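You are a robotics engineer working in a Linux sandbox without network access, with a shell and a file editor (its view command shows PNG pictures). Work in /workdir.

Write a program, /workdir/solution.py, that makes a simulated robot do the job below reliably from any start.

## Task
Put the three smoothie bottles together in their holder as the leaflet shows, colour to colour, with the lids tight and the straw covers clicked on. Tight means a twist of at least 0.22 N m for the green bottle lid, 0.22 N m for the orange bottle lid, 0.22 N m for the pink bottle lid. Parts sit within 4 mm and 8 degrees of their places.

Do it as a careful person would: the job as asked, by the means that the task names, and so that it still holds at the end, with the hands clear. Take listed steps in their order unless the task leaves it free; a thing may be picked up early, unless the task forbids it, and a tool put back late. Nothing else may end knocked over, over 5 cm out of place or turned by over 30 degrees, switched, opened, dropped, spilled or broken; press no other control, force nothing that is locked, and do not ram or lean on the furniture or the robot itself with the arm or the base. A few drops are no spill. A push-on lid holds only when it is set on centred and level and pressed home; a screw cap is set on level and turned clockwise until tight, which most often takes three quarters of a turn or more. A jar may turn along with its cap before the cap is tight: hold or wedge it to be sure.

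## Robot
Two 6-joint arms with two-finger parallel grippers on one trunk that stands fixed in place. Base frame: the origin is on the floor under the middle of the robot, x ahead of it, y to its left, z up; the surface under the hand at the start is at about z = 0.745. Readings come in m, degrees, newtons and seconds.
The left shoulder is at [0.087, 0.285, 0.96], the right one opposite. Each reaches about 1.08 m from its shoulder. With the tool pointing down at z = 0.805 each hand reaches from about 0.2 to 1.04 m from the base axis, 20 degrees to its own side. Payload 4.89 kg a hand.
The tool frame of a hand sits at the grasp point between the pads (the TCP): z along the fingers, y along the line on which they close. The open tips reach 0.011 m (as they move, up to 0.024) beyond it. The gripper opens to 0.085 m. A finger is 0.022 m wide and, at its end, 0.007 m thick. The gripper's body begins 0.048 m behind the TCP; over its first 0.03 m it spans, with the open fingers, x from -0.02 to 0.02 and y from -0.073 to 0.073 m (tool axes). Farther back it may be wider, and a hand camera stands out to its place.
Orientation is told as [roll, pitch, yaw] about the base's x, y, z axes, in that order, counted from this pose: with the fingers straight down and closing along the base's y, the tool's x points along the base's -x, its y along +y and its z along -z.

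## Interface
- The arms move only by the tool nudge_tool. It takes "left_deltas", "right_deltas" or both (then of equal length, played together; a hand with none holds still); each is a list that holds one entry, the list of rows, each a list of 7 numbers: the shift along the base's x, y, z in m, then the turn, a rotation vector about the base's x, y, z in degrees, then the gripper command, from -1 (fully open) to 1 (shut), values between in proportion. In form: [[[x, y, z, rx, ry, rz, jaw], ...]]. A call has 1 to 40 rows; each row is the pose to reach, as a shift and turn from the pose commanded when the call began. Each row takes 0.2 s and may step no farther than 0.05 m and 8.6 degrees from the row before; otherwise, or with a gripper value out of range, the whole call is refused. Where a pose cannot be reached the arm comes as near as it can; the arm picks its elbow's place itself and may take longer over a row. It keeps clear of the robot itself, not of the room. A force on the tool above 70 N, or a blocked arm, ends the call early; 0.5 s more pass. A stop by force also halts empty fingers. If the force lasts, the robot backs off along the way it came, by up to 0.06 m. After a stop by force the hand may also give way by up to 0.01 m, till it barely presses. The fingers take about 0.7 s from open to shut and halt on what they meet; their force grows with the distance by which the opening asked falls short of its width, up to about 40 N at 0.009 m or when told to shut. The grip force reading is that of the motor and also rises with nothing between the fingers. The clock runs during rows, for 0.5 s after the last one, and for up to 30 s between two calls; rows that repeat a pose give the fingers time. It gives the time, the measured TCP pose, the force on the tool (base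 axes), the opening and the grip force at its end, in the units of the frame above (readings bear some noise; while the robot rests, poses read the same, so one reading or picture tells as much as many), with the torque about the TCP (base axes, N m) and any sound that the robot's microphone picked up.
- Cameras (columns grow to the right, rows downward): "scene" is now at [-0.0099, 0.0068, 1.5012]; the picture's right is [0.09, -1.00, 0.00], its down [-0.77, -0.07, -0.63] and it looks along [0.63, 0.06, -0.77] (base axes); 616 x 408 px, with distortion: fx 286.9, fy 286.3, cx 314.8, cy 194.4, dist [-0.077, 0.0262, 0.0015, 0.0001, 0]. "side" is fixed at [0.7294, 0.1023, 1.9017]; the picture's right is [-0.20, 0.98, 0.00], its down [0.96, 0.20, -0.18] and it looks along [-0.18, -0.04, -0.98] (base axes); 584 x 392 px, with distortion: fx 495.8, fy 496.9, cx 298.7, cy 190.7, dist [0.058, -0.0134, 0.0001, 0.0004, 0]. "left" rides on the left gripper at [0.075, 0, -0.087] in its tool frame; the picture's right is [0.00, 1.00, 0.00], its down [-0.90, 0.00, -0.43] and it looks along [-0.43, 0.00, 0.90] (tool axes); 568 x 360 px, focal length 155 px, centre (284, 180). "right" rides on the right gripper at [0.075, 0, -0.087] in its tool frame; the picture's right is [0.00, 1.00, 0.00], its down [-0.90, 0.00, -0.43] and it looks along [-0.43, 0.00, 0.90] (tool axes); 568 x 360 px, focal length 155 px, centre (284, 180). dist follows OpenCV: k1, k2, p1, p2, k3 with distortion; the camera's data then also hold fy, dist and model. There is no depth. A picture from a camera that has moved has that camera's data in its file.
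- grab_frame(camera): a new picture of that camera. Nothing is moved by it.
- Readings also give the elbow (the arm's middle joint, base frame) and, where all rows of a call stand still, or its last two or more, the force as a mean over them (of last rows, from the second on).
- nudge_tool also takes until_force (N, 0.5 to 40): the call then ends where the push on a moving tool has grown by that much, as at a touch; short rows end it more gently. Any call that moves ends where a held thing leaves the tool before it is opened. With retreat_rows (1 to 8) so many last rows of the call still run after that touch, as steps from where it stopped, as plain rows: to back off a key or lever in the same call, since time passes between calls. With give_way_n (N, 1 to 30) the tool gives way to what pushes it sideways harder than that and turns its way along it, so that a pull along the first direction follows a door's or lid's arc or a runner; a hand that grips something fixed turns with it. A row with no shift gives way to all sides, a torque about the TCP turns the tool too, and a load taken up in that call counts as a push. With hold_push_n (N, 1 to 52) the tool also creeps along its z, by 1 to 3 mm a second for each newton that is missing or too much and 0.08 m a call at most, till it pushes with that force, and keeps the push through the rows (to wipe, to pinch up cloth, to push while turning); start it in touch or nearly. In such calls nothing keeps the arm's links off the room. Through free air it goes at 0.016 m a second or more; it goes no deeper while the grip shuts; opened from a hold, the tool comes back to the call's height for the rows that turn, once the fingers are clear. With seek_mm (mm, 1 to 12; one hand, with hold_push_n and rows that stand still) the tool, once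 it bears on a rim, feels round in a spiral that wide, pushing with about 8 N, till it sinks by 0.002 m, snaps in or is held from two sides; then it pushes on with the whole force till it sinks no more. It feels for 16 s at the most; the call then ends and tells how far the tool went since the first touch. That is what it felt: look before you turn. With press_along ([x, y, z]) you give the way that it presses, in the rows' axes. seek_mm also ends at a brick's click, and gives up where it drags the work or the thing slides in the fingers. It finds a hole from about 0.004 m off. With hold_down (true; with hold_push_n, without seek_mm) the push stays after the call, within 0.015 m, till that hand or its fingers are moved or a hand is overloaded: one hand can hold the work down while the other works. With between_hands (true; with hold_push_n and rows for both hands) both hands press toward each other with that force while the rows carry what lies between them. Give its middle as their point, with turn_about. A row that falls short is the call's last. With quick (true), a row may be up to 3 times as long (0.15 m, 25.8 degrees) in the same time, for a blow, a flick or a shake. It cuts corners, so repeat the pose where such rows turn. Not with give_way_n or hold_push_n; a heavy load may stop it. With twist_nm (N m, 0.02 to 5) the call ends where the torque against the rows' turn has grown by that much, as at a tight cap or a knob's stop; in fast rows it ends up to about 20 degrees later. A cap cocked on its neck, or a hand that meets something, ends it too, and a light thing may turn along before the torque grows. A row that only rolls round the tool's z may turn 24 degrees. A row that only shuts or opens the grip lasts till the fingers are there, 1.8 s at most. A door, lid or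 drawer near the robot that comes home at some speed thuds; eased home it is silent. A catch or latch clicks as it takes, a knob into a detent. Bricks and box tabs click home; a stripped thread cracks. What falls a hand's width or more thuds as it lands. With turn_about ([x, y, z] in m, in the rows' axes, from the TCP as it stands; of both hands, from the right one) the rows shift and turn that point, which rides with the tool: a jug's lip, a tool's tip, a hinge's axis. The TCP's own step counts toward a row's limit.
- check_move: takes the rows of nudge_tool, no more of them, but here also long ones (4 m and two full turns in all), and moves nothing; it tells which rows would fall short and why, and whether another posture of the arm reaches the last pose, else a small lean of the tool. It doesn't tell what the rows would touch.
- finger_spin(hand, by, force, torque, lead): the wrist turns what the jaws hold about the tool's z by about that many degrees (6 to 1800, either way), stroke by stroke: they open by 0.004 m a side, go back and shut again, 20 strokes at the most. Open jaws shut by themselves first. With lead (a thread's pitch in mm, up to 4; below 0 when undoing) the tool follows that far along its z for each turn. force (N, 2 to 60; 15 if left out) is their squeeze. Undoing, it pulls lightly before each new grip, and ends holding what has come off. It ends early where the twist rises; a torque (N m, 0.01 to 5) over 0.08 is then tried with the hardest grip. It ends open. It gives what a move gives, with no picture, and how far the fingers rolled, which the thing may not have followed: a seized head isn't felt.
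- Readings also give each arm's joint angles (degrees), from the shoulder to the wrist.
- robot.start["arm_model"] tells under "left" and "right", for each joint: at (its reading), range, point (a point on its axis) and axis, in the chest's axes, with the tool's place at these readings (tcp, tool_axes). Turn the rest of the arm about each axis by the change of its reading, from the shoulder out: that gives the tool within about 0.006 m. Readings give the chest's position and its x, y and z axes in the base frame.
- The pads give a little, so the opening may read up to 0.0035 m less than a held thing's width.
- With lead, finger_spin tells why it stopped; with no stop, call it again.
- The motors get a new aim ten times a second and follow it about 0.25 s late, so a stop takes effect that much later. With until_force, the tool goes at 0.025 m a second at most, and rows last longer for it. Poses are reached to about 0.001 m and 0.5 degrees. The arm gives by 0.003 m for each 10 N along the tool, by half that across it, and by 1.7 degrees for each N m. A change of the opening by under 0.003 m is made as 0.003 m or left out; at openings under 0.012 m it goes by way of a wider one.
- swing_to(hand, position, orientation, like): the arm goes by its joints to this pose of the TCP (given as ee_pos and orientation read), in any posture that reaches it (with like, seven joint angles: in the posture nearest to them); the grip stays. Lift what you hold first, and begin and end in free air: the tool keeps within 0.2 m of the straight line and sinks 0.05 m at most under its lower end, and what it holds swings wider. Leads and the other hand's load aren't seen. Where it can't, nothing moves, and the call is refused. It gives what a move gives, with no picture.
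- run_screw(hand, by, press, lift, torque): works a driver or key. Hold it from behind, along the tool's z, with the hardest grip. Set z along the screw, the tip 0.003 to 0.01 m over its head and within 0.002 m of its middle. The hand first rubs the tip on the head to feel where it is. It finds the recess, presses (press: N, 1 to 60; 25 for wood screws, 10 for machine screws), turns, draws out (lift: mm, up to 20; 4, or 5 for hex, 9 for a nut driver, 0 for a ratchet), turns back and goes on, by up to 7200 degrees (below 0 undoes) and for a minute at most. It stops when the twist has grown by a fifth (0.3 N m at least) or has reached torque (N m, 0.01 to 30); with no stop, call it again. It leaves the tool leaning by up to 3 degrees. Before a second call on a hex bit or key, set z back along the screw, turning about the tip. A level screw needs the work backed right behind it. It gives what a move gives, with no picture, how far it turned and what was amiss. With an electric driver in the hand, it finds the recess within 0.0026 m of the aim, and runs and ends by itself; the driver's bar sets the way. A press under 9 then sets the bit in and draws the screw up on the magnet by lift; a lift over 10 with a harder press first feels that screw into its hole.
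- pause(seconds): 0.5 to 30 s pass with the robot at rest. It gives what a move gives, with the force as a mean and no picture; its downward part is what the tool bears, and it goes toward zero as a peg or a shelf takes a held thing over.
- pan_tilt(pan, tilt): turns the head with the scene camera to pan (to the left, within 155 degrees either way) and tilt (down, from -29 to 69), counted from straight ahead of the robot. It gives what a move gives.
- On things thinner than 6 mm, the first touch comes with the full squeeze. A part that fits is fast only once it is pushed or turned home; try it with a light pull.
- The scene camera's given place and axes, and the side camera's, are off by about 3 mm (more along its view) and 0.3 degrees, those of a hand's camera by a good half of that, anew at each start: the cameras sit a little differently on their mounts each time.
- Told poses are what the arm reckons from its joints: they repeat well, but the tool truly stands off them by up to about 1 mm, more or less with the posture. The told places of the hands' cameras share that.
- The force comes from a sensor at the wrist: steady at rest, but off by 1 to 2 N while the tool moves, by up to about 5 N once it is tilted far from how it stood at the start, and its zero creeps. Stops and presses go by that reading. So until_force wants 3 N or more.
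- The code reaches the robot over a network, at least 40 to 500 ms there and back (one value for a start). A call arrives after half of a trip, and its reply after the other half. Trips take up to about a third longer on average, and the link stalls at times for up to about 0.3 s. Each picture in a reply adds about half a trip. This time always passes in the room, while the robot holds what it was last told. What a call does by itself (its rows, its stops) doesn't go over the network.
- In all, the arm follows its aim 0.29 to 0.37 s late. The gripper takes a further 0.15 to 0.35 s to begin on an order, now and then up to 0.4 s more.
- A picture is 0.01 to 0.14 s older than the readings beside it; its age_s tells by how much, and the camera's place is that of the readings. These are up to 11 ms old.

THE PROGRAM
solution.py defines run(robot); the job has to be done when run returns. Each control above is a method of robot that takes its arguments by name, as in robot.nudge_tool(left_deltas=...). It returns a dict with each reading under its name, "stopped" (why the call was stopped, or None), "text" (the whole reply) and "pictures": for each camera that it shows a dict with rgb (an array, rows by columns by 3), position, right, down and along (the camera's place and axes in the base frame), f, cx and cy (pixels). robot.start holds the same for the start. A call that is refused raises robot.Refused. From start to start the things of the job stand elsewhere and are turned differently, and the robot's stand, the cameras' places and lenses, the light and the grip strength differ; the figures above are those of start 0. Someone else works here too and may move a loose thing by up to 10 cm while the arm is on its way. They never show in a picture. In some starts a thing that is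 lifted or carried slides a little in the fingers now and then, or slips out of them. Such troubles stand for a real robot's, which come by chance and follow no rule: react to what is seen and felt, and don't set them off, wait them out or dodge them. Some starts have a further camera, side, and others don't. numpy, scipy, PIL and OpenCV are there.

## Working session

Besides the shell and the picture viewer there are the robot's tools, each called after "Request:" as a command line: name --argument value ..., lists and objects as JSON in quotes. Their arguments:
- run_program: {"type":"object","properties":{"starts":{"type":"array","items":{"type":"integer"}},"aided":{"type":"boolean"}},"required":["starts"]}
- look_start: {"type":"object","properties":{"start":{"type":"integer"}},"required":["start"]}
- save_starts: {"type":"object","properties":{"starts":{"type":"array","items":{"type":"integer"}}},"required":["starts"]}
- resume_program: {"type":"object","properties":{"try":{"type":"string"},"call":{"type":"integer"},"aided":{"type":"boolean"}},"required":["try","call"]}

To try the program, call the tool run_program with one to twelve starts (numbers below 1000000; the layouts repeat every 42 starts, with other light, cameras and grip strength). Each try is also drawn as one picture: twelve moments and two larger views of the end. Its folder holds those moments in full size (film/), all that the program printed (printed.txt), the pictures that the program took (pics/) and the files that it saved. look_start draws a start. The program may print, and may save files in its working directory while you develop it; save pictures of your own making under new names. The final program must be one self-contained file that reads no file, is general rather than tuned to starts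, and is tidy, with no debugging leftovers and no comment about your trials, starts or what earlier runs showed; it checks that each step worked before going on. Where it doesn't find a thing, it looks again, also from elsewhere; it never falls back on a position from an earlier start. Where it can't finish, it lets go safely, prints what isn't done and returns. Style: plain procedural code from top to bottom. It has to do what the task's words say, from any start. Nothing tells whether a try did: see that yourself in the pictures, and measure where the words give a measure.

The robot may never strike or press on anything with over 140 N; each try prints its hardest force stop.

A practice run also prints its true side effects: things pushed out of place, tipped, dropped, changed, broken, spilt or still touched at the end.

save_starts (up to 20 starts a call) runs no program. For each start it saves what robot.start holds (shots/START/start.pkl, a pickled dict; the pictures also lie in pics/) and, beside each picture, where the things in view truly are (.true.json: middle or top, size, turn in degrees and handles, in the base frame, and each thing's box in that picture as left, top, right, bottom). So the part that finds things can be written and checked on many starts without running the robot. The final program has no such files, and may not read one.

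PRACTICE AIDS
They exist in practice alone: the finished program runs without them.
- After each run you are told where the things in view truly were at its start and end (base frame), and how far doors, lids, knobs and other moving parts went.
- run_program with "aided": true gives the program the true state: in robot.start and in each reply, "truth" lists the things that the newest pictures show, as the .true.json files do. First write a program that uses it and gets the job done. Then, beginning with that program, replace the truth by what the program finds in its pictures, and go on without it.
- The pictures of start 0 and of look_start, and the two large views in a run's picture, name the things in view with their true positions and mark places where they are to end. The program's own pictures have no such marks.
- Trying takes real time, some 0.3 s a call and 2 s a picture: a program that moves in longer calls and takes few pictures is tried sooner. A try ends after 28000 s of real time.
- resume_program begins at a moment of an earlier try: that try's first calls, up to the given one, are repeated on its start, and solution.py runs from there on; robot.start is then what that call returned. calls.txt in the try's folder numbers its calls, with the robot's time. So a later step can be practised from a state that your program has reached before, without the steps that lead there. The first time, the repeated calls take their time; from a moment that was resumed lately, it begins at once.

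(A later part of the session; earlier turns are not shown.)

```bash
cd /workdir; cat src/c_sight.py
```

```text
# ---------------------------------------------------------------- seeing

SHADES = ("green", "orange", "pink", "pale", "blue", "steel", "streak", "dark", "light")
STANCES = {"bottle": (0, 90), "strainer": (0, 79, 180), "lid": (0, 90, 145, 180), "cover": (0, 90, 180)}
MARK = {"bottle": 0.011, "strainer": 0.004, "lid": -0.005, "straw": 0.0, "cover": 0.0}  # middle of the coloured part
COMPASS = np.array([level(a)[:2] for a in np.arange(16) * 22.5 + 5], np.float32)


def ring(half, z, corner=None, x=0, y=0):
    points = cross_section(half, half if corner is None else corner, 20) + (x, y)
    return np.column_stack([points, np.full(20, z)])


def corners(xs, ys, zs):
    return np.array([(x, y, z) for x in xs for y in ys for z in zs], float)


def outlines_of(kind, colour):
    """What a thing looks like: convex shapes (mm), each with its shade, weight and the way it faces.

    For the holder, colour tells instead which face shows at each of its pockets.
    """
    flat = np.zeros(3)
    if kind == "bottle":
        band = corners((26.5,), (-25, 25), (-6, 28))
        return [*[(band @ turn(UP, a).T, colour, 1, level(a)) for a in (0, 90, 180, 270)],
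                (np.vstack([ring(27, -61, 8), ring(27, 32, 8)]), "pale", 0.7, flat),
                (np.vstack([ring(22, 44), ring(21, 62)]), "pale", 0.7, flat),
                (ring(18, 62), "dark", 0.7, UP)]
    if kind == "strainer":
        flange, basket = np.vstack([ring(21.2, 7), ring(21.2, 15)]), np.vstack([ring(17, -15), ring(17, 7)])
        return [(flange, "pale", 0.7, flat), (flange, "light", 0.5, flat), (basket, "pale", 0.5, flat),
                (basket, "light", 0.3, flat), (ring(14.2, 15), "dark", 1.5, UP), (ring(5.3, -15), "dark", 1.5, -UP)]
    if kind == "lid":
        return [(np.vstack([ring(26, -18), ring(26, 6.5)]), colour, 1, flat),
                (np.vstack([ring(9, 6.5), ring(9, 18)]), colour, 0.3, flat),
                (ring(5.5, 18), "dark", 2, UP), (ring(22, -18), "dark", 0.5, -UP)]
    if kind == "cover":
        return [(np.vstack([ring(13.5, -22), ring(13.5, 17), ring(9, 22)]), colour, 1, flat),
                (ring(12, -22), "dark", 1, -UP)]
    if kind == "straw":
        return [(np.vstack([ring(4, -84), ring(4, 84)]), "dark", 1, flat), (ring(3.5, 84), "dark", 3, UP)]
    if kind == "fallen straw":
        return [(np.vstack([ring(4, -84), ring(4, 84)]), "steel", 1, flat)]
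    if kind == "stand":
        return [(points + 1000 * place, *rest) for place in STRAW_PLACES for points, *rest in outlines_of("straw", None)]
    if kind == "straw end":
        return [(np.vstack([ring(4, -10), ring(4, 12)]), "dark", 1, flat), (ring(3.5, 12), "dark", 3, UP)]
    if kind == "neck":
        return [(ring(22.4, 0), "light", 1, UP), (ring(17.7, 0), "dark", 1, UP)]
    if kind == "flange":
        return [(ring(21.4, 0), "light", 1, UP), (ring(14.2, 0), "dark", 1, UP)]
    if kind == "pocket":
        return [(corners((-28.3, 28.3), (-28.3, 28.3), (0,)), "dark", 0.6, UP)]
    if kind == "holder":
        shapes = [(corners((-38.5, 38.5), (-124, 124), (-25, 25)), "blue", 0.3, flat)]
        for (name, place), face in zip(POCKETS.items(), colour):
            shapes.append((corners((-38, -29.5), (-24.5, 24.5), (25,)) + 1000 * place, name, 1, UP))
            middle = 1000 * at_height(place, SEAT[face] - SEAT["holder"])
            shapes += [(points + middle, *rest) for points, *rest in outlines_of(face, name)]
        return shapes
    return [(np.vstack([corners((-96,), (-210, 210), (-132,)), corners((0,), (-210, 210), (132,))]), "pale", 1, flat)]


@lru_cache(maxsize=None)
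def looks(kind, colour):
    """The outlines of a thing as arrays."""
    points, shades, weights, facings = zip(*outlines_of(kind, colour))
    count = max(20, *map(len, points))
    return Record(points=np.array([np.resize(p, (count, 3)) / 1000 for p in points], np.float32),
                  layers=np.array([SHADES.index(shade) for shade in shades]),
                  weights=np.array(weights), facings=np.array(facings))


def project(view, points):
    local = (points - view.p) @ view.R
    return view.centre + view.f * local[..., :2] / np.maximum(local[..., 2:], 0.01)


def sample(view, layer, pixels):
    """The shades at these pixels; not a number where nothing can be seen."""
    rows, columns = view.size
    x = np.clip(pixels[..., 0], 0, columns - 1).astype(np.float32)
    y = (np.clip(pixels[..., 1], 0, rows - 1) + layer * rows).astype(np.float32)
    flat = x.shape[0], -1
    return cv2.remap(view.shades, x.reshape(flat), y.reshape(flat), cv2.INTER_LINEAR).reshape(x.shape)


def covered(view, shapes):
    """The pixels that convex shapes cover, each given by its corners."""
    mask = np.zeros(view.size, np.uint8)
    for shape in shapes:
        points = chain(shape[:, None], shape[None], 9, 0)[..., :3].reshape(-1, 3)
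        points = points[(points - view.p) @ view.R[:, 2] > 0.01]
        if len(points):
            cv2.fillConvexPoly(mask, cv2.convexHull(np.round(project(view, points)).astype(np.int32)), 1)
    return mask > 0


def finger_mask(view, opening):
    """Where the gripper hides the room."""
    h, tip = opening / 2, tip_reach(opening)
    pad = corners((-0.012, 0.012), (h - 0.001, h + 0.009), (tip + 0.001, tip - 0.04))
    links = np.vstack([corners((-0.012, 0.016), (h + 0.002, h + 0.022), (tip - 0.042,)),
                       corners((0.018,), (0.008, 0.066), (-0.075, -0.10))])
    palm = corners((-0.004, 0.012), (0, 0.03), (-0.048, -0.10))
    return covered(view, [view.tool[0] + (shape * (1, side, 1)) @ view.tool[1].T
                          for shape in (pad, links, palm) for side in (-1, 1)])


def silhouette(view, t):
    return covered(view, looks(t.kind, t.colour).points @ t.R.T + t.p)


def blanked(view, things, above=0.0):
    """The view without these things, or without as much of them as lies above a height."""
    boxes = [corners(*(box[:3] + np.outer((-1, 1), box[3:6])).T) @ t.R.T + t.p for t in things for box in t.boxes]
    hidden = covered(view, [np.maximum(box, (-np.inf, -np.inf, above)) for box in boxes if box[:, 2].max() > above])
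    return Record(**{**vars(view), "shades": np.where(np.tile(hidden, (len(SHADES), 1)), np.nan, view.shades)})


def on_table():
    return [t for t in state.things if t.kind not in ("robot", "wall", "board")]


def fallen_straw(t):
    return t.kind == "straw" and tilt(t) > 35


def unhidden(t, views):
    """The views with those things blanked out that hide a part, or whose edges could pass for a straw."""
    points = surface_points(t)[::3] @ t.R.T + t.p
    others = [other for other in on_table() if other is not t and distance_to(other, t.p) > 0.005]
    for view in views:
        rays = chain(points, view.p, 40, 0)[:, 2:, :3]
        hiding = [other for other in others if distance_to(other, rays).min() < -0.002]
        yield blanked(view, others if t.kind == "straw" else hiding)


def wood_tint(view, tint, hidden):
    """The tint that bare wood would have at each pixel."""
    rows, columns = np.indices(view.size)
    rays = np.dstack([columns - view.centre[0], rows - view.centre[1], np.full(view.size, view.f)]) @ view.R.T
    spots = view.p[:2] + rays[..., :2] * (view.p[2] - TABLE_Z) / np.maximum(-rays[..., 2:], 1e-3)
    table = ((spots > state.table[0]) & (spots < state.table[1])).all(-1) & ~hidden
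    for t in state.things:
        if t.kind == "leaflet":
            table &= ~silhouette(view, t)
    warmth = tint.sum(-1)
    wood = table & (np.abs(tint[..., 0] - tint[..., 1] + 0.07) < 0.25)
    if wood.sum() > 4000:
        state.wood[view.hand] = np.median(tint[wood & (warmth > np.percentile(warmth[wood], 80) - 0.3)], axis=0)
    usual = state.wood[view.hand]
    wood &= np.abs(warmth - usual.sum()) < 0.3
    sums = cv2.blur(cv2.blur(np.dstack([tint * wood[..., None], wood]).astype(np.float32), (61, 61)), (41, 41))
    return (sums[..., :2] + 0.03 * usual) / (sums[..., 2:] + 0.03)


def ridges(layer):
    """How far thin lines stand out from what is round them."""
    return cv2.morphologyEx(layer, cv2.MORPH_TOPHAT, cv2.getStructuringElement(cv2.MORPH_ELLIPSE, (13, 13)))


def make_view(hand, picture, tool, opening):
    """A picture as layers that tell how much each pixel is of each shade, judged against the wood."""
    view = Record(hand=hand, tool=tool, p=picture["position"] + tool[1] @ state.camera_shift[hand],
                  R=np.column_stack([picture["right"], picture["down"], picture["along"]]), f=picture["f"],
                  centre=np.array([picture["cx"], picture["cy"]]) - 0.5, size=picture["rgb"].shape[:2])
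    hidden = finger_mask(view, opening)
    hidden[[0, -1]] = hidden[:, [0, -1]] = True
    rgb = cv2.GaussianBlur(picture["rgb"].astype(np.float32), (0, 0), 0.6)
    tint = -np.diff(np.log(rgb + 8), axis=-1)
    u, v = np.moveaxis(tint - wood_tint(view, tint, hidden | (rgb[..., 0] < 60)), -1, 0)
    glare = 0.15 * np.clip((rgb[..., 0] - 200) / 55, 0, 1)
    plain = np.clip((0.55 - np.abs(u - v)) / 0.25, 0, 1)
    lit = np.clip((rgb.max(-1) - 25) / 30, 0, 1)
    light = np.log(rgb.mean(-1) + 8) / 0.6
    layers = [(v - u - 0.25) / 0.55 * np.clip(-u / 0.25, 0, 1),
              (u + v + glare - 0.13) / 0.3 * np.clip((u + glare + 0.05) / 0.15, 0, 1) * np.clip(v / 0.1 + 1, 0, 1),
              (u - v - 0.2) / 0.45 * np.clip(u / 0.15 + 1, 0, 1),
              (-u - v - 0.07) / 0.35 * plain * lit,
              (-u - v - 0.2) / 0.6 * plain,
              ridges(-tint.sum(-1)) / 0.4,
              ridges(-light) / 0.7]
    layers = np.array([*np.clip(layers, 0, 1), -light, light], np.float32)
    layers[:, hidden] = np.nan
    view.shades = layers.reshape(-1, view.size[1])
    return view


def match(t, p, R, views, reach):
    """For each of many poses of a thing, how long its outlines show in the views, and how long they are."""
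    model = looks("fallen straw" if fallen_straw(t) else t.kind, t.colour)
    points = (model.points.reshape(-1, 3) @ R.swapaxes(1, 2) + p[:, None]).reshape(len(p), *model.points.shape)
    facings = model.facings @ R.swapaxes(1, 2)
    along = np.array([1 / 6, 1 / 2, 5 / 6], np.float32)[:, None]
    depth = np.array([0.6, 1.0, 1.4], np.float32)[:, None]
    shown = length = 0
    for view in views:
        pixels = project(view, points).astype(np.float32)
        hull = np.take_along_axis(pixels, (COMPASS @ pixels.swapaxes(2, 3)).argmax(-1)[..., None], 2)
        sides = np.roll(hull, -1, 2) - hull
        lengths = np.hypot(sides[..., 0], sides[..., 1])
        out = max(1.2, reach * view.f / np.linalg.norm(t.p - view.p)) * sides[..., ::-1] * (1, -1)
        out = (out / (lengths[..., None] + 1e-6))[..., None, :] * depth
        on_edge = hull[..., None, :] + sides[..., None, :] * along
        layers = model.layers[:, None, None]
        step = np.clip(sample(view, layers, on_edge - out) - sample(view, layers, on_edge + out), -1, 1)
        toward = (facings * unit(view.p - points[:, :, :20].mean(2))).sum(-1)
        weights = model.weights * np.where(model.facings.any(1), np.clip(toward / 0.25, 0, 1), 1)
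        weights = (weights[..., None] * lengths)[..., None] / 3
        shown = shown + np.nansum(step * weights, axis=(1, 2, 3))
        length = length + (np.isfinite(step) * weights).sum((1, 2, 3))
    return shown, length


def refine(t, views, shift, swing, rounds=12, axes=np.eye(3)):
    """Fit the pose of a thing to the views by a narrowing random search.

    shift and swing give the first spread along and about the three axes.
    """
    random = np.random.default_rng(0)
    p, R = t.p, t.R
    for scale in np.geomspace(1, 0.0005 / np.max(shift), rounds):
        steps = random.normal(size=(2, 32, 3)) * scale
        steps = np.concatenate([steps, -steps], 1)
        shifts, turns = (steps[0] * shift) @ axes.T, (steps[1] * swing) @ axes.T
        turned = Rotation.from_rotvec(turns, degrees=True).as_matrix() @ R
        shown, length = match(t, p + shifts, turned, views, scale * np.max(shift))
        best = np.argsort(0.15 * length - shown)[:8]
        p, R = p + shifts[best].mean(0), turn(turns[best].mean(0), 1) @ R
    return judged(moved(t, p, R), views)


def judged(t, views):
    """The thing with its merit, for comparing fits to the same views, and the share of it that shows."""
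    shown, length = match(t, *single(t.p, t.R), views, 0.002)
    t.merit, t.share = shown[0] - 0.15 * length[0], shown[0] / max(length[0], 30)
    return t


def floor_z(points):
    """The height of the table or the board under these points."""
    on_board = distance_to(state.board, points * (1, 1, 0) + (0, 0, state.board.p[2])) < 0
    return np.where(on_board, TABLE_Z + 0.012, TABLE_Z)


def rested(t):
    """The thing, lowered or raised till it rests on the table or the board."""
    points = surface_points(t) @ t.R.T + t.p
    return moved(t, t.p + UP * (floor_z(points) - points[:, 2]).max(), t.R)


def find_near(kind, colour, spot, views, spread, guesses=()):
    """The best fit of a part near a spot, in any of the ways that it may stand or lie, or as guessed."""
    fits = [refine(t, views, 0.003, 5, 7) for t in guesses]
    for lean in STANCES[kind]:
        t = thing(kind, spot, turn((0, 1, 0), lean), colour)
        R = Rotation.from_rotvec(np.outer(np.linspace(0, 360, 160), UP), degrees=True).as_matrix() @ t.R
        p = rested(t).p + (RANDOM.normal(size=(160, 3)) * spread - R[:, :, 2] * MARK[kind]) * (1, 1, 0)
        shown, length = match(t, p, R, views, 0.008)
        for i in np.argsort(0.15 * length - shown)[:2]:
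            fits.append(refine(moved(t, p[i], R[i]), views, (0.006, 0.006, 0.003), (0, 0, 12), 7))
    fits.sort(key=lambda t: -t.merit)
    best = fits[0]
    flipped = moved(best, best.p + 2 * MARK[kind] * best.R[:, 2], best.R * (1, -1, -1))
    return max((refine(t, views, 0.003, 7) for t in (*fits[:3], flipped)), key=lambda t: t.merit)


def find_straw_near(t, views):
    """The best fit of a straw. Where it ends is less sure than its line."""
    t = refine(t, views, 0.003, (2, 2, 0), axes=t.R)
    slid = [moved(t, t.p + shift * t.R[:, 2], t.R) for shift in np.arange(-0.08, 0.08, 0.004)]
    fits = [judged(fit, views) for fit in slid if lowest_z(fit) > min(lowest_z(t), TABLE_Z) - 0.004]
    return refine(max(fits, key=lambda fit: fit.merit), views, 0.002, (1, 1, 0), axes=t.R)


def find_flat(t, views, spread, swing, reach):
    """The best fit of a large thing that stands level, somewhere round its given pose."""
    p = t.p + RANDOM.uniform(-1, 1, (2000, 3)) * spread
    R = Rotation.from_rotvec(np.outer(RANDOM.uniform(-swing, swing, 2000), UP), degrees=True).as_matrix() @ t.R
    shown, length = match(t, p, R, views, reach)
    fits = [refine(moved(t, p[i], R[i]), views, (0.7 * reach, 0.7 * reach, 0), (0, 0, 4))
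            for i in np.argsort(0.15 * length - shown)[:6]]
    return max(fits, key=lambda fit: fit.merit)


def find_holder_near(guess, views, spread, swing):
    """The best fit of the holder. A fit that is off by one pocket is nearly as good, so these are compared."""
    fit = find_flat(guess, views, (spread, spread, 0), swing, 0.02)
    shifted = (moved(fit, fit.p + fit.R @ place, fit.R) for place in POCKETS.values())
    return max((refine(t, views, (0.004, 0.004, 0), (0, 0, 2)) for t in shifted), key=lambda t: t.merit)


def votes_for(shade, views, heights, reach):
    """A grid of points round the holder at these heights, and how well the views agree on a shade at each."""
    low, high = np.clip([state.holder.p[:2] - reach, state.holder.p[:2] + reach], *state.table)
    points = np.stack(np.meshgrid(heights, *map(np.arange, low, high, (0.004, 0.004)), indexing="ij"), -1)[..., [1, 2, 0]]
    votes = []
    for z, plane in zip(heights, points):
        clear = (blanked(view, on_table(), 0 if shade in ("steel", "streak") else z) for view in views)
        seen = np.array([sample(view, SHADES.index(shade), project(view, plane)) for view in clear])
        votes.append(np.nansum(seen, 0) / np.maximum(np.isfinite(seen).sum(0), 2))
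    return points, np.array(votes) ** 2


def likely_spots(shade, views, heights, count, reach=1):
    """The places where most views agree on a patch of a shade."""
    points, votes = votes_for(shade, views, TABLE_Z + np.array(heights), reach)
    votes = ndimage.gaussian_filter(votes, (0.5, 3, 3)) - ndimage.gaussian_filter(votes, (0.5, 11, 11))
    peaks = (votes == ndimage.maximum_filter(votes, (5, 11, 11))) & (votes > 0.02)
    return points[peaks][np.argsort(-votes[peaks])[:count]]


def best_views(point, views, count):
    """The nearest views that show a point."""
    showing = [view for view in views if np.isfinite(sample(view, 0, project(view, point[None, None]))).all()]
    return sorted(showing, key=lambda view: np.linalg.norm(view.p - point))[:count]


def candidates(kind, colour, views):
    """Fits of a part wherever the views hint at it on the table."""
    spots = [*likely_spots(colour or "pale", views, [0.022], 4 if colour else 10)]
    if kind == "bottle":
        spots += [*likely_spots(colour, views, [0.08], 3)]
    for spot in spots:
        near = [*unhidden(rested(thing(kind, spot)), best_views(spot, views, 5))]
        if len(near) >= 2:
            yield find_near(kind, colour, spot, near, 0.008)


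def perched_candidates(kind, colour, views):
    """Fits of a part in any pose, wherever the views hint at it on or against the other things."""
    for spot in likely_spots(colour or "pale", views, np.arange(0.025, 0.21, 0.01), 8, 0.3):
        t = thing(kind, spot, colour=colour)
        near = [*unhidden(t, best_views(spot, views, 5))]
        if len(near) >= 2:
            R = Rotation.from_quat(RANDOM.normal(size=(1000, 4))).as_matrix()
            p = spot + RANDOM.normal(size=(1000, 3)) * 0.007 - R[:, :, 2] * MARK[kind]
            shown, length = match(t, p, R, near, 0.008)
            fits = [refine(moved(t, p[i], R[i]), near, 0.006, 15) for i in np.argsort(0.15 * length - shown)[:5]]
            yield max(fits, key=lambda fit: fit.merit)


def likely_lines(shade, views, reach, leans):
    """Straws along the lines on which most views agree on a shade, leaning within these limits."""
    points, votes = votes_for(shade, views, TABLE_Z + np.arange(0.004, 0.22, 0.004), reach)
    cells = np.column_stack(np.unravel_index(np.argsort(-votes, axis=None)[:1500], votes.shape))
    for _ in range(4):
        middles = RANDOM.choice(cells, 20000)
        ways = unit(RANDOM.choice(cells, 20000) - middles + RANDOM.normal(size=middles.shape))
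        ways *= np.copysign(1, ways[:, :1])
        lean = np.degrees(np.arccos(ways[:, 0]))
        lines = middles[:, None] + ways[:, None] * np.arange(-20, 21, 2)[:, None]
        sums = ndimage.map_coordinates(np.pad(votes, 1), lines.T + 1, order=1).sum(0)
        best = np.argmax(sums * (lean >= leans[0]) * (lean <= leans[1]))
        near = np.linalg.norm(cells[:, None] - lines[best], axis=-1).min(1) < 5
        cells = cells[~near] if (~near).sum() > 10 else cells
        axis = ways[best, [1, 2, 0]]
        yield thing("straw", points[tuple(middles[best])], frame(axis, level(heading(axis) + 90)))


def straw_candidates(views):
    """Fits of a straw in the holes of the stand, and wherever the views hint at one that lies or leans."""
    for place in STRAW_PLACES:
        t = thing("straw", state.stand.p + state.stand.R @ place)
        yield refine(t, best_views(t.p, views, 4), (0.002, 0.002, 0), 0)
    for t in (*likely_lines("steel", views, 0.45, (35, 90)), *likely_lines("streak", views, 0.25, (0, 35))):
        yield find_straw_near(t, [*unhidden(t, best_views(t.p, views, 6))])
```

```bash
cd /workdir; cat src/d_look.py
```

```text
# ---------------------------------------------------------------- looking round

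# The share of its outlines that a thing has to show, to count as seen.
SHOWING = {"bottle": 0.22, "strainer": 0.33, "lid": 0.50, "straw": 0.30, "cover": 0.40,
           "holder": 0.20, "pocket": 0.30, "neck": 0.35, "flange": 0.45, "straw end": 0.45}
# The face that a seated part shows from above.
FACE = {"bottle": "neck", "strainer": "flange", "lid": "lid", "straw": "straw end", "cover": "cover"}


def take_view(hand):
    picture = state.robot.grab_frame(camera=hand)["pictures"][hand]
    return make_view(hand, picture, tool_pose(hand), reading(hand, "opening"))


def plainness(fit):
    """Above 1 if a fit counts as seen. Less is asked of it after each setback."""
    against_lid = fit.kind == "cover" and fit.p[2] > TABLE_Z + SEAT["lid"]
    return fit.share / (SHOWING[fit.kind] * state.strictness * (0.7 if against_lid else 1))


def loose(kind=None, colour=None):
    """The known parts that are not yet fitted."""
    return [t for t in state.things if t.kind in HEIGHT and not t.home and kind in (None, t.kind)
            and (colour is None or t.colour in (None, colour))]


def fitted(kind, colour):
    return any(t.kind == kind and t.home == colour for t in state.things)


def seated(kind, colour):
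    """A part, or one of its faces, as it sits when it is home."""
    place = state.holder.p + state.holder.R @ POCKETS[colour]
    return thing(kind, at_height(place, TABLE_Z + SEAT[kind]), state.holder.R, colour if kind in PAINTED else None)


def top_face(colour):
    return next((FACE[kind] for kind in ("lid", "strainer", "bottle") if fitted(kind, colour)), "pocket")


def forget(t):
    state.things = [other for other in state.things if other is not t]


def overlaps(t):
    """Whether a part would be inside of another thing. Only a straw goes into the stand."""
    points = 0.7 * surface_points(t) @ t.R.T + t.p
    others = [other for other in state.things if other is not state.board
              and not (t.kind == "straw" and other is state.stand)]
    return any(distance_to(other, points).min() < -0.0045 for other in others)


def believed(fit):
    """A fitted pose, put straight and on the table where it nearly is so."""
    if tilt(fit) < (3 if fit.kind == "straw" else 8):
        fit = moved(fit, fit.p, frame(UP, fit.R[:, 1]))
    elif fit.kind == "straw" and abs(tilt(fit) - 90) < 2:
        fit = moved(fit, fit.p, frame(level(heading(fit.R[:, 2])), fit.R[:, 1]))
    resting = rested(fit)
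    return resting if -0.006 < resting.p[2] - fit.p[2] < 0.008 else fit


def look_from_above(hand, p, yaw):
    """A view from high up, in a list that is empty if the arm can't get there."""
    pose = at_height(p, TABLE_Z + 0.355), tool_down(yaw)
    if not way_to(hand, *pose):
        return []
    travel(hand, *pose)
    return [take_view(hand)]


def overview(yaw, shift):
    """Views of the whole table from both hands."""
    views = []
    for hand in HANDS:
        park(other_hand(hand))
        for x, y in ((0, 0.40), (0.17, 0.40), (0.17, 0.12), (0, 0.12)):
            p = state.board.p + (x - 0.045, SIDE[hand] * (y + shift), 0)
            views += look_from_above(hand, np.minimum(p, (0.75, 1, 1)), yaw)
    return views


def find_holder():
    """Find the holder, and with it the table and the board that it stands on."""
    state.things = [thing("robot", (0, 0, 0))]
    park("right")
    guess = thing("holder", (0.55, 0, TABLE_Z + SEAT["holder"]), colour=("pocket",) * 3)
    views = []
    for x, y in ((0.62, 0.10), (0.48, 0.0), (0.70, 0.25), (0.55, -0.15)):
        views += look_from_above("left", (x, y), 0)
        holder = find_holder_near(guess, views, 0.25, 12)
        if plainness(holder) > 2:
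            break
    else:
        raise Setback("the holder is not to be seen")
    x, y = holder.p[:2]
    state.holder = holder
    state.board = thing("board", (x + 0.045, y, TABLE_Z + 0.006))
    state.table = (x - 0.17, y - 0.78), (x + 0.62, y + 0.78)
    state.things += [holder, state.board, thing("wall", (x, y - 0.88, 1)),
                     thing("wall", (x + 0.70, y, 1), turn(UP, 90))]


def find_furniture(views):
    """Find the leaflet and the stand with its straws, both behind the holder."""
    behind = at_height(state.holder.p, TABLE_Z)
    state.leaflet = find_flat(thing("leaflet", behind + (0.35, 0, 0.1325)), views, (0.08, 0.2, 0), 10, 0.02)
    stand = thing("stand", behind + (0.145, 0, 0.0345))
    stand = find_flat(stand, best_views(stand.p, views, 4), (0.04, 0.04, 0), 2, 0.004)
    state.stand = stand
    state.things += [state.leaflet, stand]
    state.things += [thing("straw", stand.p + stand.R @ place) for place in STRAW_PLACES]


def missing():
    """The parts whose places are not known, each as kind and colour."""
    wanted = [(kind, colour if kind in PAINTED else None) for kind in HEIGHT for colour in COLOURS]
    for t in state.things + list(state.load.values()):
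        if t and (t.kind, t.colour) in wanted:
            wanted.remove((t.kind, t.colour))
    return wanted


def find_parts(views, wanted, doubted=(), search=candidates):
    """Add the wanted parts that the views show, the plainest first, but none at a doubted place."""
    fits = [believed(fit) for kind, colour in dict.fromkeys(wanted)
            for fit in (straw_candidates(views) if kind == "straw" else search(kind, colour, views))]
    for fit in sorted(fits, key=lambda fit: fit.merit / 100 if fit.kind == "straw" else plainness(fit), reverse=True):
        taken = any(t.kind == fit.kind and np.linalg.norm(t.p - fit.p) < 0.02 for t in (*doubted, *state.things))
        if (fit.kind, fit.colour) in wanted and plainness(fit) > 0.95 and not taken and not overlaps(fit):
            note("found", fit.kind, fit.colour, fit.p.round(3), round(tilt(fit)), round(fit.share, 2), search.__name__)
            state.things.append(fit)
            wanted.remove((fit.kind, fit.colour))


def keep_track(views, parts):
    """Correct the poses of parts that these views show, and find those that have been moved."""
    gone = []
    for t in parts:
        near = [view for view in best_views(t.p, views, 4) if in_sight(t, t.p, view.p)]
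        if t.kind != "straw" and len(near) >= 3:
            fit = believed(refine(t, [*unhidden(t, near)], 0.004, 6, 8))
            if plainness(fit) > 0.95:
                t.p, t.R = fit.p, fit.R
            elif plainness(fit) < 0.5:
                note("gone", t.kind, t.colour, t.p.round(3), round(fit.share, 2))
                forget(t)
                gone.append((t.kind, t.colour))
    find_parts(views, gone)


def follow_holder(views, widely):
    """Find the holder anew and take all that is fitted along with it. Tells whether it was seen."""
    holder = state.holder
    holder.colour = tuple(map(top_face, COLOURS))
    fit = refine(holder, views, (0.004, 0.004, 0), (0, 0, 2))
    if widely and plainness(fit) < 1.5:
        fit = max(fit, find_holder_near(holder, views, 0.12, 40), key=plainness)
    note("holder", ((fit.p - holder.p) * 1000).round(1), round(heading(fit.R[:, 0]), 1), round(fit.share, 2))
    if plainness(fit) < 1:
        return False
    holder.p, holder.R = fit.p, fit.R
    for t in state.things:
        if t.home:
            t.p, t.R = seated(t.kind, t.home).p, holder.R
    return True


def in_sight(t, point, camera):
    ray = chain(point, camera, 30, 0)[3:, :3]
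    return all(distance_to(other, ray).min() > 0.002 for other in state.things
               if other is not t and other.kind != "straw")


def view_pose(hand, t, point, azimuth, slopes):
    """The nearest free pose from which the camera sees a point from about this side."""
    lowest = TABLE_Z + (0.17 if loose("bottle") else 0)
    for slope, height, side in product(slopes, (0.16, 0.20, 0.24, 0.29, 0.35), azimuth + np.array([0, -20, 20])):
        camera = point + height * (UP + slope * level(side))
        R = turn(level(side + 90), max(np.degrees(np.arctan(slope)) - 29, 0)) @ tool_down(side + 180)
        p = camera - R @ CAMERA
        if p[2] > lowest and clearance(hand, single(p, R), FULL_OPEN) >= 0.02 and in_sight(t, point, camera):
            return p, R
    return None


def views_round(hand, t):
    """Close views of a part from all round, or from the near side if it is far off. At least two, or none."""
    point = t.p + t.R[:, 2] * (0.07 if t.kind == "straw" and not fallen_straw(t) else 0)
    first = heading(t.R[:, 2]) if tilt(t) > 45 else 45
    poses = [*filter(None, (view_pose(hand, t, point, first + a, (0.55, 0.25)) for a in (0, 90, 180, 270)))]
    if len(poses) < 2:
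        first = heading(PIVOT[hand] - point)
        poses = [*filter(None, (view_pose(hand, t, point, first + a, (0.55, 1.2)) for a in (-55, 0, 55)))]
    poses.sort(key=lambda pose: wrist_roll(hand, *pose), reverse=bool(wrist_roll(hand, *state.aim[hand]) > 0))
    views = []
    for pose in poses if len(poses) >= 2 else ():
        if way_to(hand, *pose):
            travel(hand, *pose)
            views.append(take_view(hand))
    return views if len(views) >= 2 else []


def study(hand, t):
    """Measure a loose part from all round, and its neighbours with it. Tells whether this hand could."""
    views = views_round(hand, t)
    if not views:
        return False
    if t.kind == "straw" and tilt(t) < 1:
        seen = refine(t, views, (0.004, 0.004, 0.002), 1.5)
    elif t.kind == "straw":
        seen = find_straw_near(t, [*unhidden(t, views)])
    else:
        seen = find_near(t.kind, t.colour, t.p + MARK[t.kind] * t.R[:, 2], [*unhidden(t, views)], 0.006, [t])
    fit = believed(seen)
    note("studied", t.kind, t.colour, hand, len(views), fit.p.round(4), round(tilt(fit)), round(fit.share, 2), "dz", round((seen.p[2] - fit.p[2]) * 1000, 1))
    others = [other for other in loose() if other is not t and np.linalg.norm(other.p - t.p) < 0.25]
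    if plainness(fit) < 0.9:
        forget(t)
        state.doubted.append(t)
        keep_track(views, others)
        find_parts(views, [(t.kind, t.colour)], [t])
        raise Setback(f"the {t.kind} is not where it was")
    if t.kind != "straw" and len(views) == 4 and tilt(fit) < 1:
        state.camera_shift[hand][2] += 0.6 * (seen.p[2] - fit.p[2])  # a standing part shows the camera's true height
    t.p, t.R = fit.p, fit.R
    keep_track(views, others)
    return True


def overhead_pose(hand, point, R):
    """The lowest free pose with the camera straight over a point."""
    load = state.load[hand]
    for height in np.arange(0.13, 0.38, 0.01):
        p = point + height * UP - R @ CAMERA
        if clearance(hand, single(p, R), load.width if load else FULL_OPEN, load) >= 0.03:
            return p, R
    raise Setback(f"the {hand} hand can't look from above")


def calibrate(hand):
    """Find where the hand's camera truly sits, from two opposite views of the holder's middle pocket."""
    park(other_hand(hand))
    seen = []
    for yaw in (-90, 90):
        travel(hand, *overhead_pose(hand, state.holder.p + 0.12 * UP, tool_down(yaw)))
        view = take_view(hand)
        if not follow_holder([view], True):
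            raise Setback("the holder is not to be seen")
        seen.append(refine(seated("pocket", COLOURS[1]), [view], (0.002, 0.002, 0), (0, 0, 1)).p)
    shift = view.tool[1].T @ (seen[0] - seen[1]) / 2
    if np.linalg.norm(shift) > 0.007:
        raise Setback("the holder did not keep still")
    state.camera_shift[hand] += shift
    note('calibrated', hand, (shift * 1000).round(1), np.mean(seen, 0).round(4))
```

```bash
cd /workdir; sed -n 1,380p src/e_work.py
```

```text
# ---------------------------------------------------------------- planning grasps

# Where a part is gripped: the point on its axis, and how far the finger tips go beyond that point.
GRIP = {"bottle": (0.012, 0.010), "strainer": (0.011, 0.006), "lid": (-0.005, 0.006),
        "straw": (0.064, 0.006), "cover": (0.002, 0.005)}
SLIM = {"bottle": (0.054, 0.008, 0.044), "strainer": (-0.009, 0.006, 0.034)}  # the same and the width, for neck and basket
LYING = {"bottle": 90, "strainer": 79, "lid": 90, "straw": 90, "cover": 90}  # the lean of a part on its side
ROOM = 0.0025  # the least gap between the hand and anything else


def grasp_at(t, point, beyond, z, y, width):
    """A tool pose with the finger tips so far beyond a point, and the part in the tool's axes."""
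    R = frame(z, y)
    p = point + (beyond - tip_reach(width)) * z
    load = moved(t, R.T @ (t.p - p), R.T @ t.R)
    load.width = width
    return Record(p=p, R=R, load=load, narrowest=width, worth=0, deeper=0)


def side_grasps(t, pitches, shifts=(0,), slim=False):
    """Grasps across a part's axis, with the fingers pitched from that axis and shifted along it."""
    axis = t.R[:, 2]
    if t.kind == "bottle" and not slim:
        closings = [y for y in t.R.T[:2] if abs(y[2]) < 0.4]
    elif abs(axis[2]) > 0.99:
        closings = [unit(np.cross(axis, level(a))) for a in range(0, 180, 15)]
    else:
        swings = (0, -30, 30, -60, 60, 90) if abs(axis[2]) > 0.8 else (0, -15, 15, -30, 30)
        closings = [turn(axis, a) @ unit(np.cross(UP, axis)) for a in swings]
    slim |= t.kind == "strainer" and tilt(t) > 115
    along, beyond, width = SLIM[t.kind] if slim else (*GRIP[t.kind], WIDTH[t.kind])
    for y, pitch, shift in product(closings, np.radians(pitches), shifts):
        upper = np.cross(y, axis) * (1 if np.cross(y, axis)[2] >= 0 else -1)
        z = -axis * np.cos(pitch) - upper * np.sin(pitch)
        for side in (1, -1) if z[2] < -0.45 else ():
            yield grasp_at(t, t.p + (along + shift) * axis, beyond, z, side * y, width)


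def end_grasps(t):
    """Grasps of a short part that lies: on its two ends or askew, and off its middle if need be."""
    if abs(t.R[2, 2]) > 0.4:
        return
    for skew, lean, offset, beyond, side in product(
            (0, 20, -20, 40, -40, 60, -60), (0, 20, -20, 40, -40), (0, 0.005, -0.005), (0.004, -0.002), (1, -1)):
        y = turn(UP, skew) @ t.R[:, 2]
        width = np.abs(level(skew)[:2]) @ (HEIGHT[t.kind], WIDTH[t.kind])
        point = t.p + offset * np.cross(UP, y)
        grasp = grasp_at(t, point, beyond, -turn(y, lean) @ frame(y, UP)[:, 1], side * y, width)
        grasp.narrowest = min(HEIGHT[t.kind], WIDTH[t.kind])
        grasp.worth = 0.5 * beyond - 0.3 * abs(offset) - 1e-4 * abs(skew)
        yield grasp


def straw_grasps(t, places=(0.07, 0.055, 0.04, 0.02), pitches=(0, 30, 45, 60)):
    """Grasps of a straw that lies or leans, toward either end, with a corner of the pads just beyond its axis."""
    for end, along, pitch, swing, side in product((1, -1), places, pitches, (0, 30, -30, 60, -60), (1, -1)):
        turned = moved(t, t.p, t.R * (1, end, end))
        axis = turned.R[:, 2]
        y = turn(axis, swing) @ unit(np.cross(UP, axis))
        z = turn(y, -pitch) @ -axis
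        cosine, sine, _ = level(pitch)
        if z[2] < -0.45:
            beyond = (0.001 - 0.011 * cosine) / sine if pitch else GRIP["straw"][1]
            grasp = grasp_at(turned, t.p + along * axis, beyond, z, side * y, WIDTH["straw"])
            grasp.deeper, grasp.worth = 0.005 * sine, 1e-4 * min(pitch, 50) - 0.1 * abs(along - 0.045)
            yield grasp


def fitting_grasps(t):
    """The grasps with which a part can go straight to its seat."""
    return side_grasps(t, (0,)) if tilt(t) < 8 else straw_grasps(t) if t.kind == "straw" else ()


def leaning(load, tool, lean):
    """The nearest turn of a held part at which its axis leans so much."""
    R = tool @ load.R
    now = angle_between(R[:, 2], UP)
    side = R[:, 2] if now < 165 else -tool[:, 2]
    return turn(unit(np.cross(UP, side)), lean - now) @ R


def can_rest(grasp, lean):
    """Whether the hand stays clear of a surface on which it sets its load down with this lean."""
    load = grasp.load
    R = leaning(load, grasp.R, lean)
    up = (R @ load.R.T)[2]
    spheres = hand_spheres(load.width)
    lowest = ((spheres[:, :3] - load.p) @ up - spheres[:, 3]).min()
    return up[2] < -0.3 and lowest > (surface_points(load) @ R[2]).min() + ROOM


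def rightings(t):
    """The leans to which a part may be turned next on its way to standing, each with the grasps for that."""
    lean = tilt(t)
    pitches = range(-60, 61, 15) if lean < 45 else lean - np.array([30, 38, 45, 52, 60])
    grasps = [*side_grasps(t, pitches, (0.004 if t.kind == "lid" else 0,))]
    goals = (0,) if lean < 115 else (30, LYING[t.kind])
    return [(goal, [grasp for grasp in grasps if can_rest(grasp, goal)]) for goal in goals]


def way_out(R):
    """The steepest way on which open fingers leave what is between them."""
    return unit(UP - R[2, 1] * R[:, 1])


def with_room(hand, t, grasps):
    """Those of the grasps that the hand has room for, each with its opening and its worth."""
    for grasp in grasps:
        p, R, width = grasp.p, grasp.R, grasp.load.width
        shut = clearance(hand, single(p, R), width, skip=[t])
        for spare in (0.016, 0.008) if shut >= ROOM else ():
            way_in = stretch(hand, (p + 0.07 * way_out(R), R), (p, R), 0.01)
            gap = min(shut, clearance(hand, way_in, width + spare, skip=[t]))
            if gap >= ROOM and clearance(hand, way_in, width + spare) > 0.002:
                slant = angle_between(R[:, 2], -UP) + angle_between(grasp.load.R[:, 2], -UP)
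                roll = abs(wrist_roll(hand, p, R) - wrist_roll(hand, *state.aim[hand]))
                grasp.opening = width + spare
                grasp.hover = p + (0.05 if t.kind == "bottle" else 0.035) * way_out(R)
                grasp.worth += min(gap, 0.008) + 0.3 * spare - 0.01 * abs(R[2, 1]) - 5e-5 * slant - 1e-5 * roll
                yield grasp
                break


def best_grasps(hand, t, grasps):
    """The few best grasps that the hand can get to."""
    ranked = sorted(with_room(hand, t, grasps), key=lambda grasp: -grasp.worth)
    return (grasp for grasp in ranked[:8] if route(hand, state.aim[hand], (grasp.hover, grasp.R), grasp.opening))


def holding_pose(load, p, R):
    """The tool's pose that brings what it holds to this pose."""
    tool = R @ load.R.T
    return p - tool @ load.p, tool


def free_spots(hand, t):
    """Level places for a part within a hand's reach, with room round them, the handiest first."""
    board = state.board
    points = corners(np.arange(-0.08, 0.15, 0.02), np.arange(-0.52, 0.53, 0.02), (0,))
    edge = np.abs((np.abs(points[:, :2]) - board.boxes[0, 3:5]).max(1))
    points = points[edge > WIDTH[t.kind] / 2 + 0.015] + board.p + 0.03 * UP
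    down = rolled_frame(hand, points, np.tile(-UP, (len(points), 1)), np.zeros(len(points)))
    points = points[arm_spheres(hand, points + 0.15 * UP, down)[2]]
    others = [other for other in state.things if other is not board and other is not t]
    room = np.min([distance_to(other, points) for other in others], 0) - WIDTH[t.kind] / 2
    room = np.minimum(room, distance_to(state.holder, points) - 0.05)
    worth = np.minimum(room, 0.07) - 0.15 * np.linalg.norm((points - t.p)[:, :2], axis=1)
    spots = []
    for i in np.argsort(-worth):
        if room[i] > 0.025 and len(spots) < 8 and all(np.linalg.norm(points[i] - spot) > 0.05 for spot in spots):
            spots.append(points[i])
    return spots


def leads_on(hand, t, placed):
    """Whether the hand would have room to go on with a part, if it were placed so."""
    things = state.things
    state.things = [other for other in things if other is not t] + [placed]
    grasps = fitting_grasps(placed) if tilt(placed) < 8 or t.kind == "straw" else rightings(placed)[-1][1]
    possible = any(grasp.worth > 0.002 for grasp in with_room(hand, placed, grasps))
    state.things = things
    return possible


def room_to_rest(hand, t, load, p, R):
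    """Whether the hand can come down to a pose with its load, open there and leave."""
    wide = load.width + 0.016
    way_down = stretch(hand, (p + 0.10 * way_out(R), R), (p + 0.013 * UP, R), 0.02)
    return (clearance(hand, single(p, R), load.width, skip=[t]) > ROOM
            and clearance(hand, way_down, wide, skip=[t]) > 0.015
            and clearance(hand, single(p + 0.02 * UP, R), wide, load, [t]) > 0.015)


def resting_pose(hand, t, load, start, lean):
    """A tool pose that sets a load down with this lean, where the work on it can go on."""
    R = leaning(load, start[1], lean)
    for spot in free_spots(hand, t):
        if abs(lean - tilt(t)) < 20 < lean and np.linalg.norm((spot - t.p)[:2]) < 0.06:
            continue
        places = [rested(moved(load, spot, turn(UP, yaw) @ R)) for yaw in range(0, 360, 20)]
        poses = [holding_pose(load, placed.p, placed.R) for placed in places]
        poses.sort(key=lambda pose: angle_between(pose[1][:, 2], start[1][:, 2]) + 0.3 * abs(wrist_roll(hand, *pose)))
        for p, tool in islice((pose for pose in poses if room_to_rest(hand, t, load, *pose)), 4):
            if (leads_on(hand, t, moved(load, p + tool @ load.p, tool @ load.R))
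                    and route(hand, start, (p + lift_for(t) * UP, tool), load.width, load, [t])):
                return p, tool
    return None


def shifting_grasps(t):
    """Ways to stand a part up, or else to lay it where there is more room: each a lean and its grasps."""
    if t.kind == "straw":
        return [(LYING[t.kind], straw_grasps(t, (0.07, 0.045, 0.02, -0.02, -0.045, -0.07), (45, 60, 75, 90)))]
    options = rightings(t)
    if tilt(t) > 45:
        lean = LYING[t.kind] if tilt(t) < 115 else tilt(t)
        shifts = {"bottle": (0, -0.03, -0.055), "cover": (0, 0.01, -0.01)}.get(t.kind, (0,))
        pitches = tilt(t) + np.array([-20, 0, 20, 40, -40])
        last_resort = side_grasps(t, pitches, slim=True) if t.kind == "bottle" else end_grasps(t)
        options += [(lean, side_grasps(t, pitches, shifts)), (lean, last_resort)]
    return options


def plan_shift(hand, t):
    """A grasp and a resting pose that bring a part nearer to being fitted."""
    for lean, grasps in shifting_grasps(t):
        for grasp in best_grasps(hand, t, grasps):
            rest = resting_pose(hand, t, grasp.load, (grasp.p + lift_for(t) * UP, grasp.R), lean)
            if rest:
                return grasp, rest
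    return None


def free_fall(load):
    """How far over its seat a straw is, when the fingers that hold it come to the lid."""
    lowest = ((hand_spheres(load.width)[:, :3] - load.p) @ load.R[:, 2]).min()
    return max(ENTRY["straw"] - SEAT["straw"] - lowest, 0) if load.kind == "straw" else 0


def seat_turn(hand, load, colour):
    """The best turn at which the hand can bring its load to its seat."""
    seat = seated(load.kind, colour)
    stack = [t for t in state.things if np.linalg.norm((t.p - seat.p)[:2]) < 0.02 and t is not state.holder]
    found = []
    for yaw in (90, -90, 0, 180) if load.kind == "bottle" else range(0, 360, 15):
        R = turn(UP, yaw) @ seat.R
        p, tool = holding_pose(load, seat.p + free_fall(load) * UP, R)
        gap = clearance(hand, single(p, tool), load.width + 0.014, skip=stack)
        high = p + (HEIGHT[load.kind] + 0.03) * UP
        if gap > ROOM and clearance(hand, single(high - tool[:, 0] * CAMERA[0], tool), 0.03, skip=stack) > ROOM:
            roll = wrist_roll(hand, p, tool)
            awkward = abs(roll + 135) if load.kind == "lid" else 0.1 * abs(roll - wrist_roll(hand, *state.aim[hand]))
            found.append((min(gap, 0.015) - 0.0001 * awkward - 0.003 * tool[0, 0], R))
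    return max(found, key=lambda item: item[0])[1] if found else None


def over_seat(load, middle, R):
    """The tool's pose that holds a part well over the rim of its seat."""
    return holding_pose(load, at_height(middle, TABLE_Z + ENTRY[load.kind] + HEIGHT[load.kind] / 2 + 0.034), R)


def plan_fit(hand, t, colour):
    """A grasp with which a part can be fitted as it is."""
    for grasp in best_grasps(hand, t, fitting_grasps(t)):
        load, lifted = grasp.load, (grasp.p + lift_for(t) * UP, grasp.R)
        R = seat_turn(hand, load, colour)
        if R is not None and route(hand, lifted, over_seat(load, seated(t.kind, colour).p, R), load.width, load, [t]):
            return grasp
    return None


def hemmed_in(t):
    """Whether the parts that are fitted before it will leave no room to take this one."""
    things = state.things
    earlier = KINDS[:KINDS.index(t.kind)]
    stacks = [seated(kind, colour) for kind in (*earlier, t.kind) for colour in COLOURS]
    for stack in stacks:
        stack.boxes = stack.boxes + (0, 0, 0, 0.006, 0.006, 0.006, 0)
    state.things = [other for other in things if other.kind not in earlier] + stacks
    free = any(plan_shift(hand, t) for hand in HANDS)
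    state.things = things
    return not free


# ---------------------------------------------------------------- taking and setting down

def feel_down(hand, depth, slow=(), up=UP):
    """Go down until something is touched, slowly over the given stretches. Tells whether it was."""
    p, R = state.aim[hand]
    steps = [0.0]
    while steps[-1] < depth:
        near = any(low - 0.004 <= steps[-1] <= high for low, high in slow)
        steps.append(min(depth, steps[-1] + (0.002 if near else 0.005)))
    return follow(hand, (p - np.outer(steps[1:], up), np.array([R] * (len(steps) - 1))), until_force=4)


def held_thing(hand):
    p, R = tool_pose(hand)
    load = state.load[hand]
    return moved(load, p + R @ load.p, R @ load.R)


def seen_in_hand(hand, view):
    """The held part as the view shows it, in the tool's axes."""
    t = held_thing(hand)
    p, R = view.tool
    fit = refine(t, [view], (0.003, 0, 0), (0, 4, 0), axes=frame(t.p - view.p, R[:, 1]))
    return moved(fit, R.T @ (fit.p - p), R.T @ fit.R)


def gripping(hand, width):
    return abs(reading(hand, "opening") - width + 0.001) < 0.0035


def check_grip(hand):
    load = state.load[hand]
    if not gripping(hand, load.width):
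        raise Setback(f"the {load.kind} has slipped")


def check_load(hand, view):
    """Make sure that the held part sits in the fingers as it did when it was gripped."""
    check_grip(hand)
    if state.load[hand].kind == "straw":
        return
    then, now = state.first_seen, seen_in_hand(hand, view)
    slide = np.linalg.norm(now.p - then.p + MARK[now.kind] * (now.R[:, 2] - then.R[:, 2]))
    swing = angle_between(now.R[:, 2], then.R[:, 2])
    note("in hand", now.kind, round(slide * 1000, 1), round(swing, 1), round(now.share, 2))
    if max(slide / 0.0025, swing / 10) * state.strictness ** 2 > (1.5 if now.kind == "cover" else 1):
        raise Setback(f"the {now.kind} has slid in the fingers")


def grip(hand, t, grasp):
    """Close the fingers on a part, after a last look whether it is still there."""
    way_down = stretch(hand, (grasp.hover + 0.1 * UP, grasp.R), (grasp.hover, grasp.R), 0.01)
    roomy = clearance(hand, way_down, FULL_OPEN) > 0.008 and way_to(hand, grasp.hover, grasp.R)
    state.jaw[hand] = FULL_OPEN if roomy else grasp.opening
    travel(hand, grasp.hover, grasp.R)
    fit = refine(t, [take_view(hand)], (0.003, 0.003, 0), 0, 8)
    note("before grasp", t.kind, (fit.p - t.p).round(4) * 1000, round(fit.share, 2), "lean", round(angle_between(grasp.R[:, 2], -UP)), grasp.opening)
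    if plainness(fit) < 0.5 or np.linalg.norm(fit.p - t.p) * state.strictness > 0.007:
        raise Setback(f"the {t.kind} has moved")
    set_jaws(hand, grasp.opening)
    depth = np.linalg.norm(grasp.hover - grasp.p)
    if feel_down(hand, depth + grasp.deeper, [(depth, 1)] if grasp.deeper else (), way_out(grasp.R)):
        if tool_pose(hand)[0][2] > grasp.p[2] + 0.002:
            raise Setback(f"the fingers met something on their way to the {t.kind}")
        ease_off(hand)
    set_jaws(hand, 0)
    note("gripped", t.kind, reading(hand, "opening"), reading(hand, "grasp_force"), reading(hand, "ft_force"))
    width = np.clip(reading(hand, "opening") + 0.001, grasp.narrowest, grasp.load.width)
    if not gripping(hand, width):
        set_jaws(hand, grasp.opening)
        raise Setback(f"the fingers did not get the {t.kind}")
    p, R = tool_pose(hand)
    offset = R.T @ (t.p - p)
    offset[1] = grasp.load.p[1]
    slant = turn((0, 1, 0), turn_vector(R.T @ grasp.R)[1])
    state.load[hand] = moved(grasp.load, offset, slant @ grasp.load.R)
    state.load[hand].width, state.taken_from = width, (p, R)
    forget(t)


def lift_for(t):
    """How far a part is lifted to be clear of where it rests."""
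    return {"straw": 0.07, "bottle": 0.045}.get(t.kind, 0.025)


def take(hand, t, grasp):
    """Grip a part and lift it clear."""
    grip(hand, t, grasp)
    state.first_seen = seen_in_hand(hand, take_view(hand))
    rise(hand, lift_for(t))
    check_grip(hand)


def let_go(hand):
    """Open the fingers and draw them up, clear of the part. Gives the part as it was left."""
    t = held_thing(hand)
    state.load[hand] = None
    state.things.append(t)
    set_jaws(hand, t.width + 0.014)
    p, R = state.aim[hand]
    rise(hand, max(highest_z(t) + 0.04 - p[2], 0.03), way_out(R))
    set_jaws(hand, FULL_OPEN)
    return t


def set_down(hand, p, R):
    """Bring the held part to a resting pose, feel for the table and leave it there."""
    travel(hand, p + lift_for(state.load[hand]) * UP, R)
    for _ in range(2):
        over = tool_pose(hand)[0][2] - p[2]
        if over > 0.006:
            feel_down(hand, over + 0.012, ((over - 0.01, 1),))
    if not holding(hand):
        raise Setback(f"the {state.load[hand].kind} has slipped")
    note("set down", round((tool_pose(hand)[0][2] - p[2]) * 1000, 1))
    t = let_go(hand)
```

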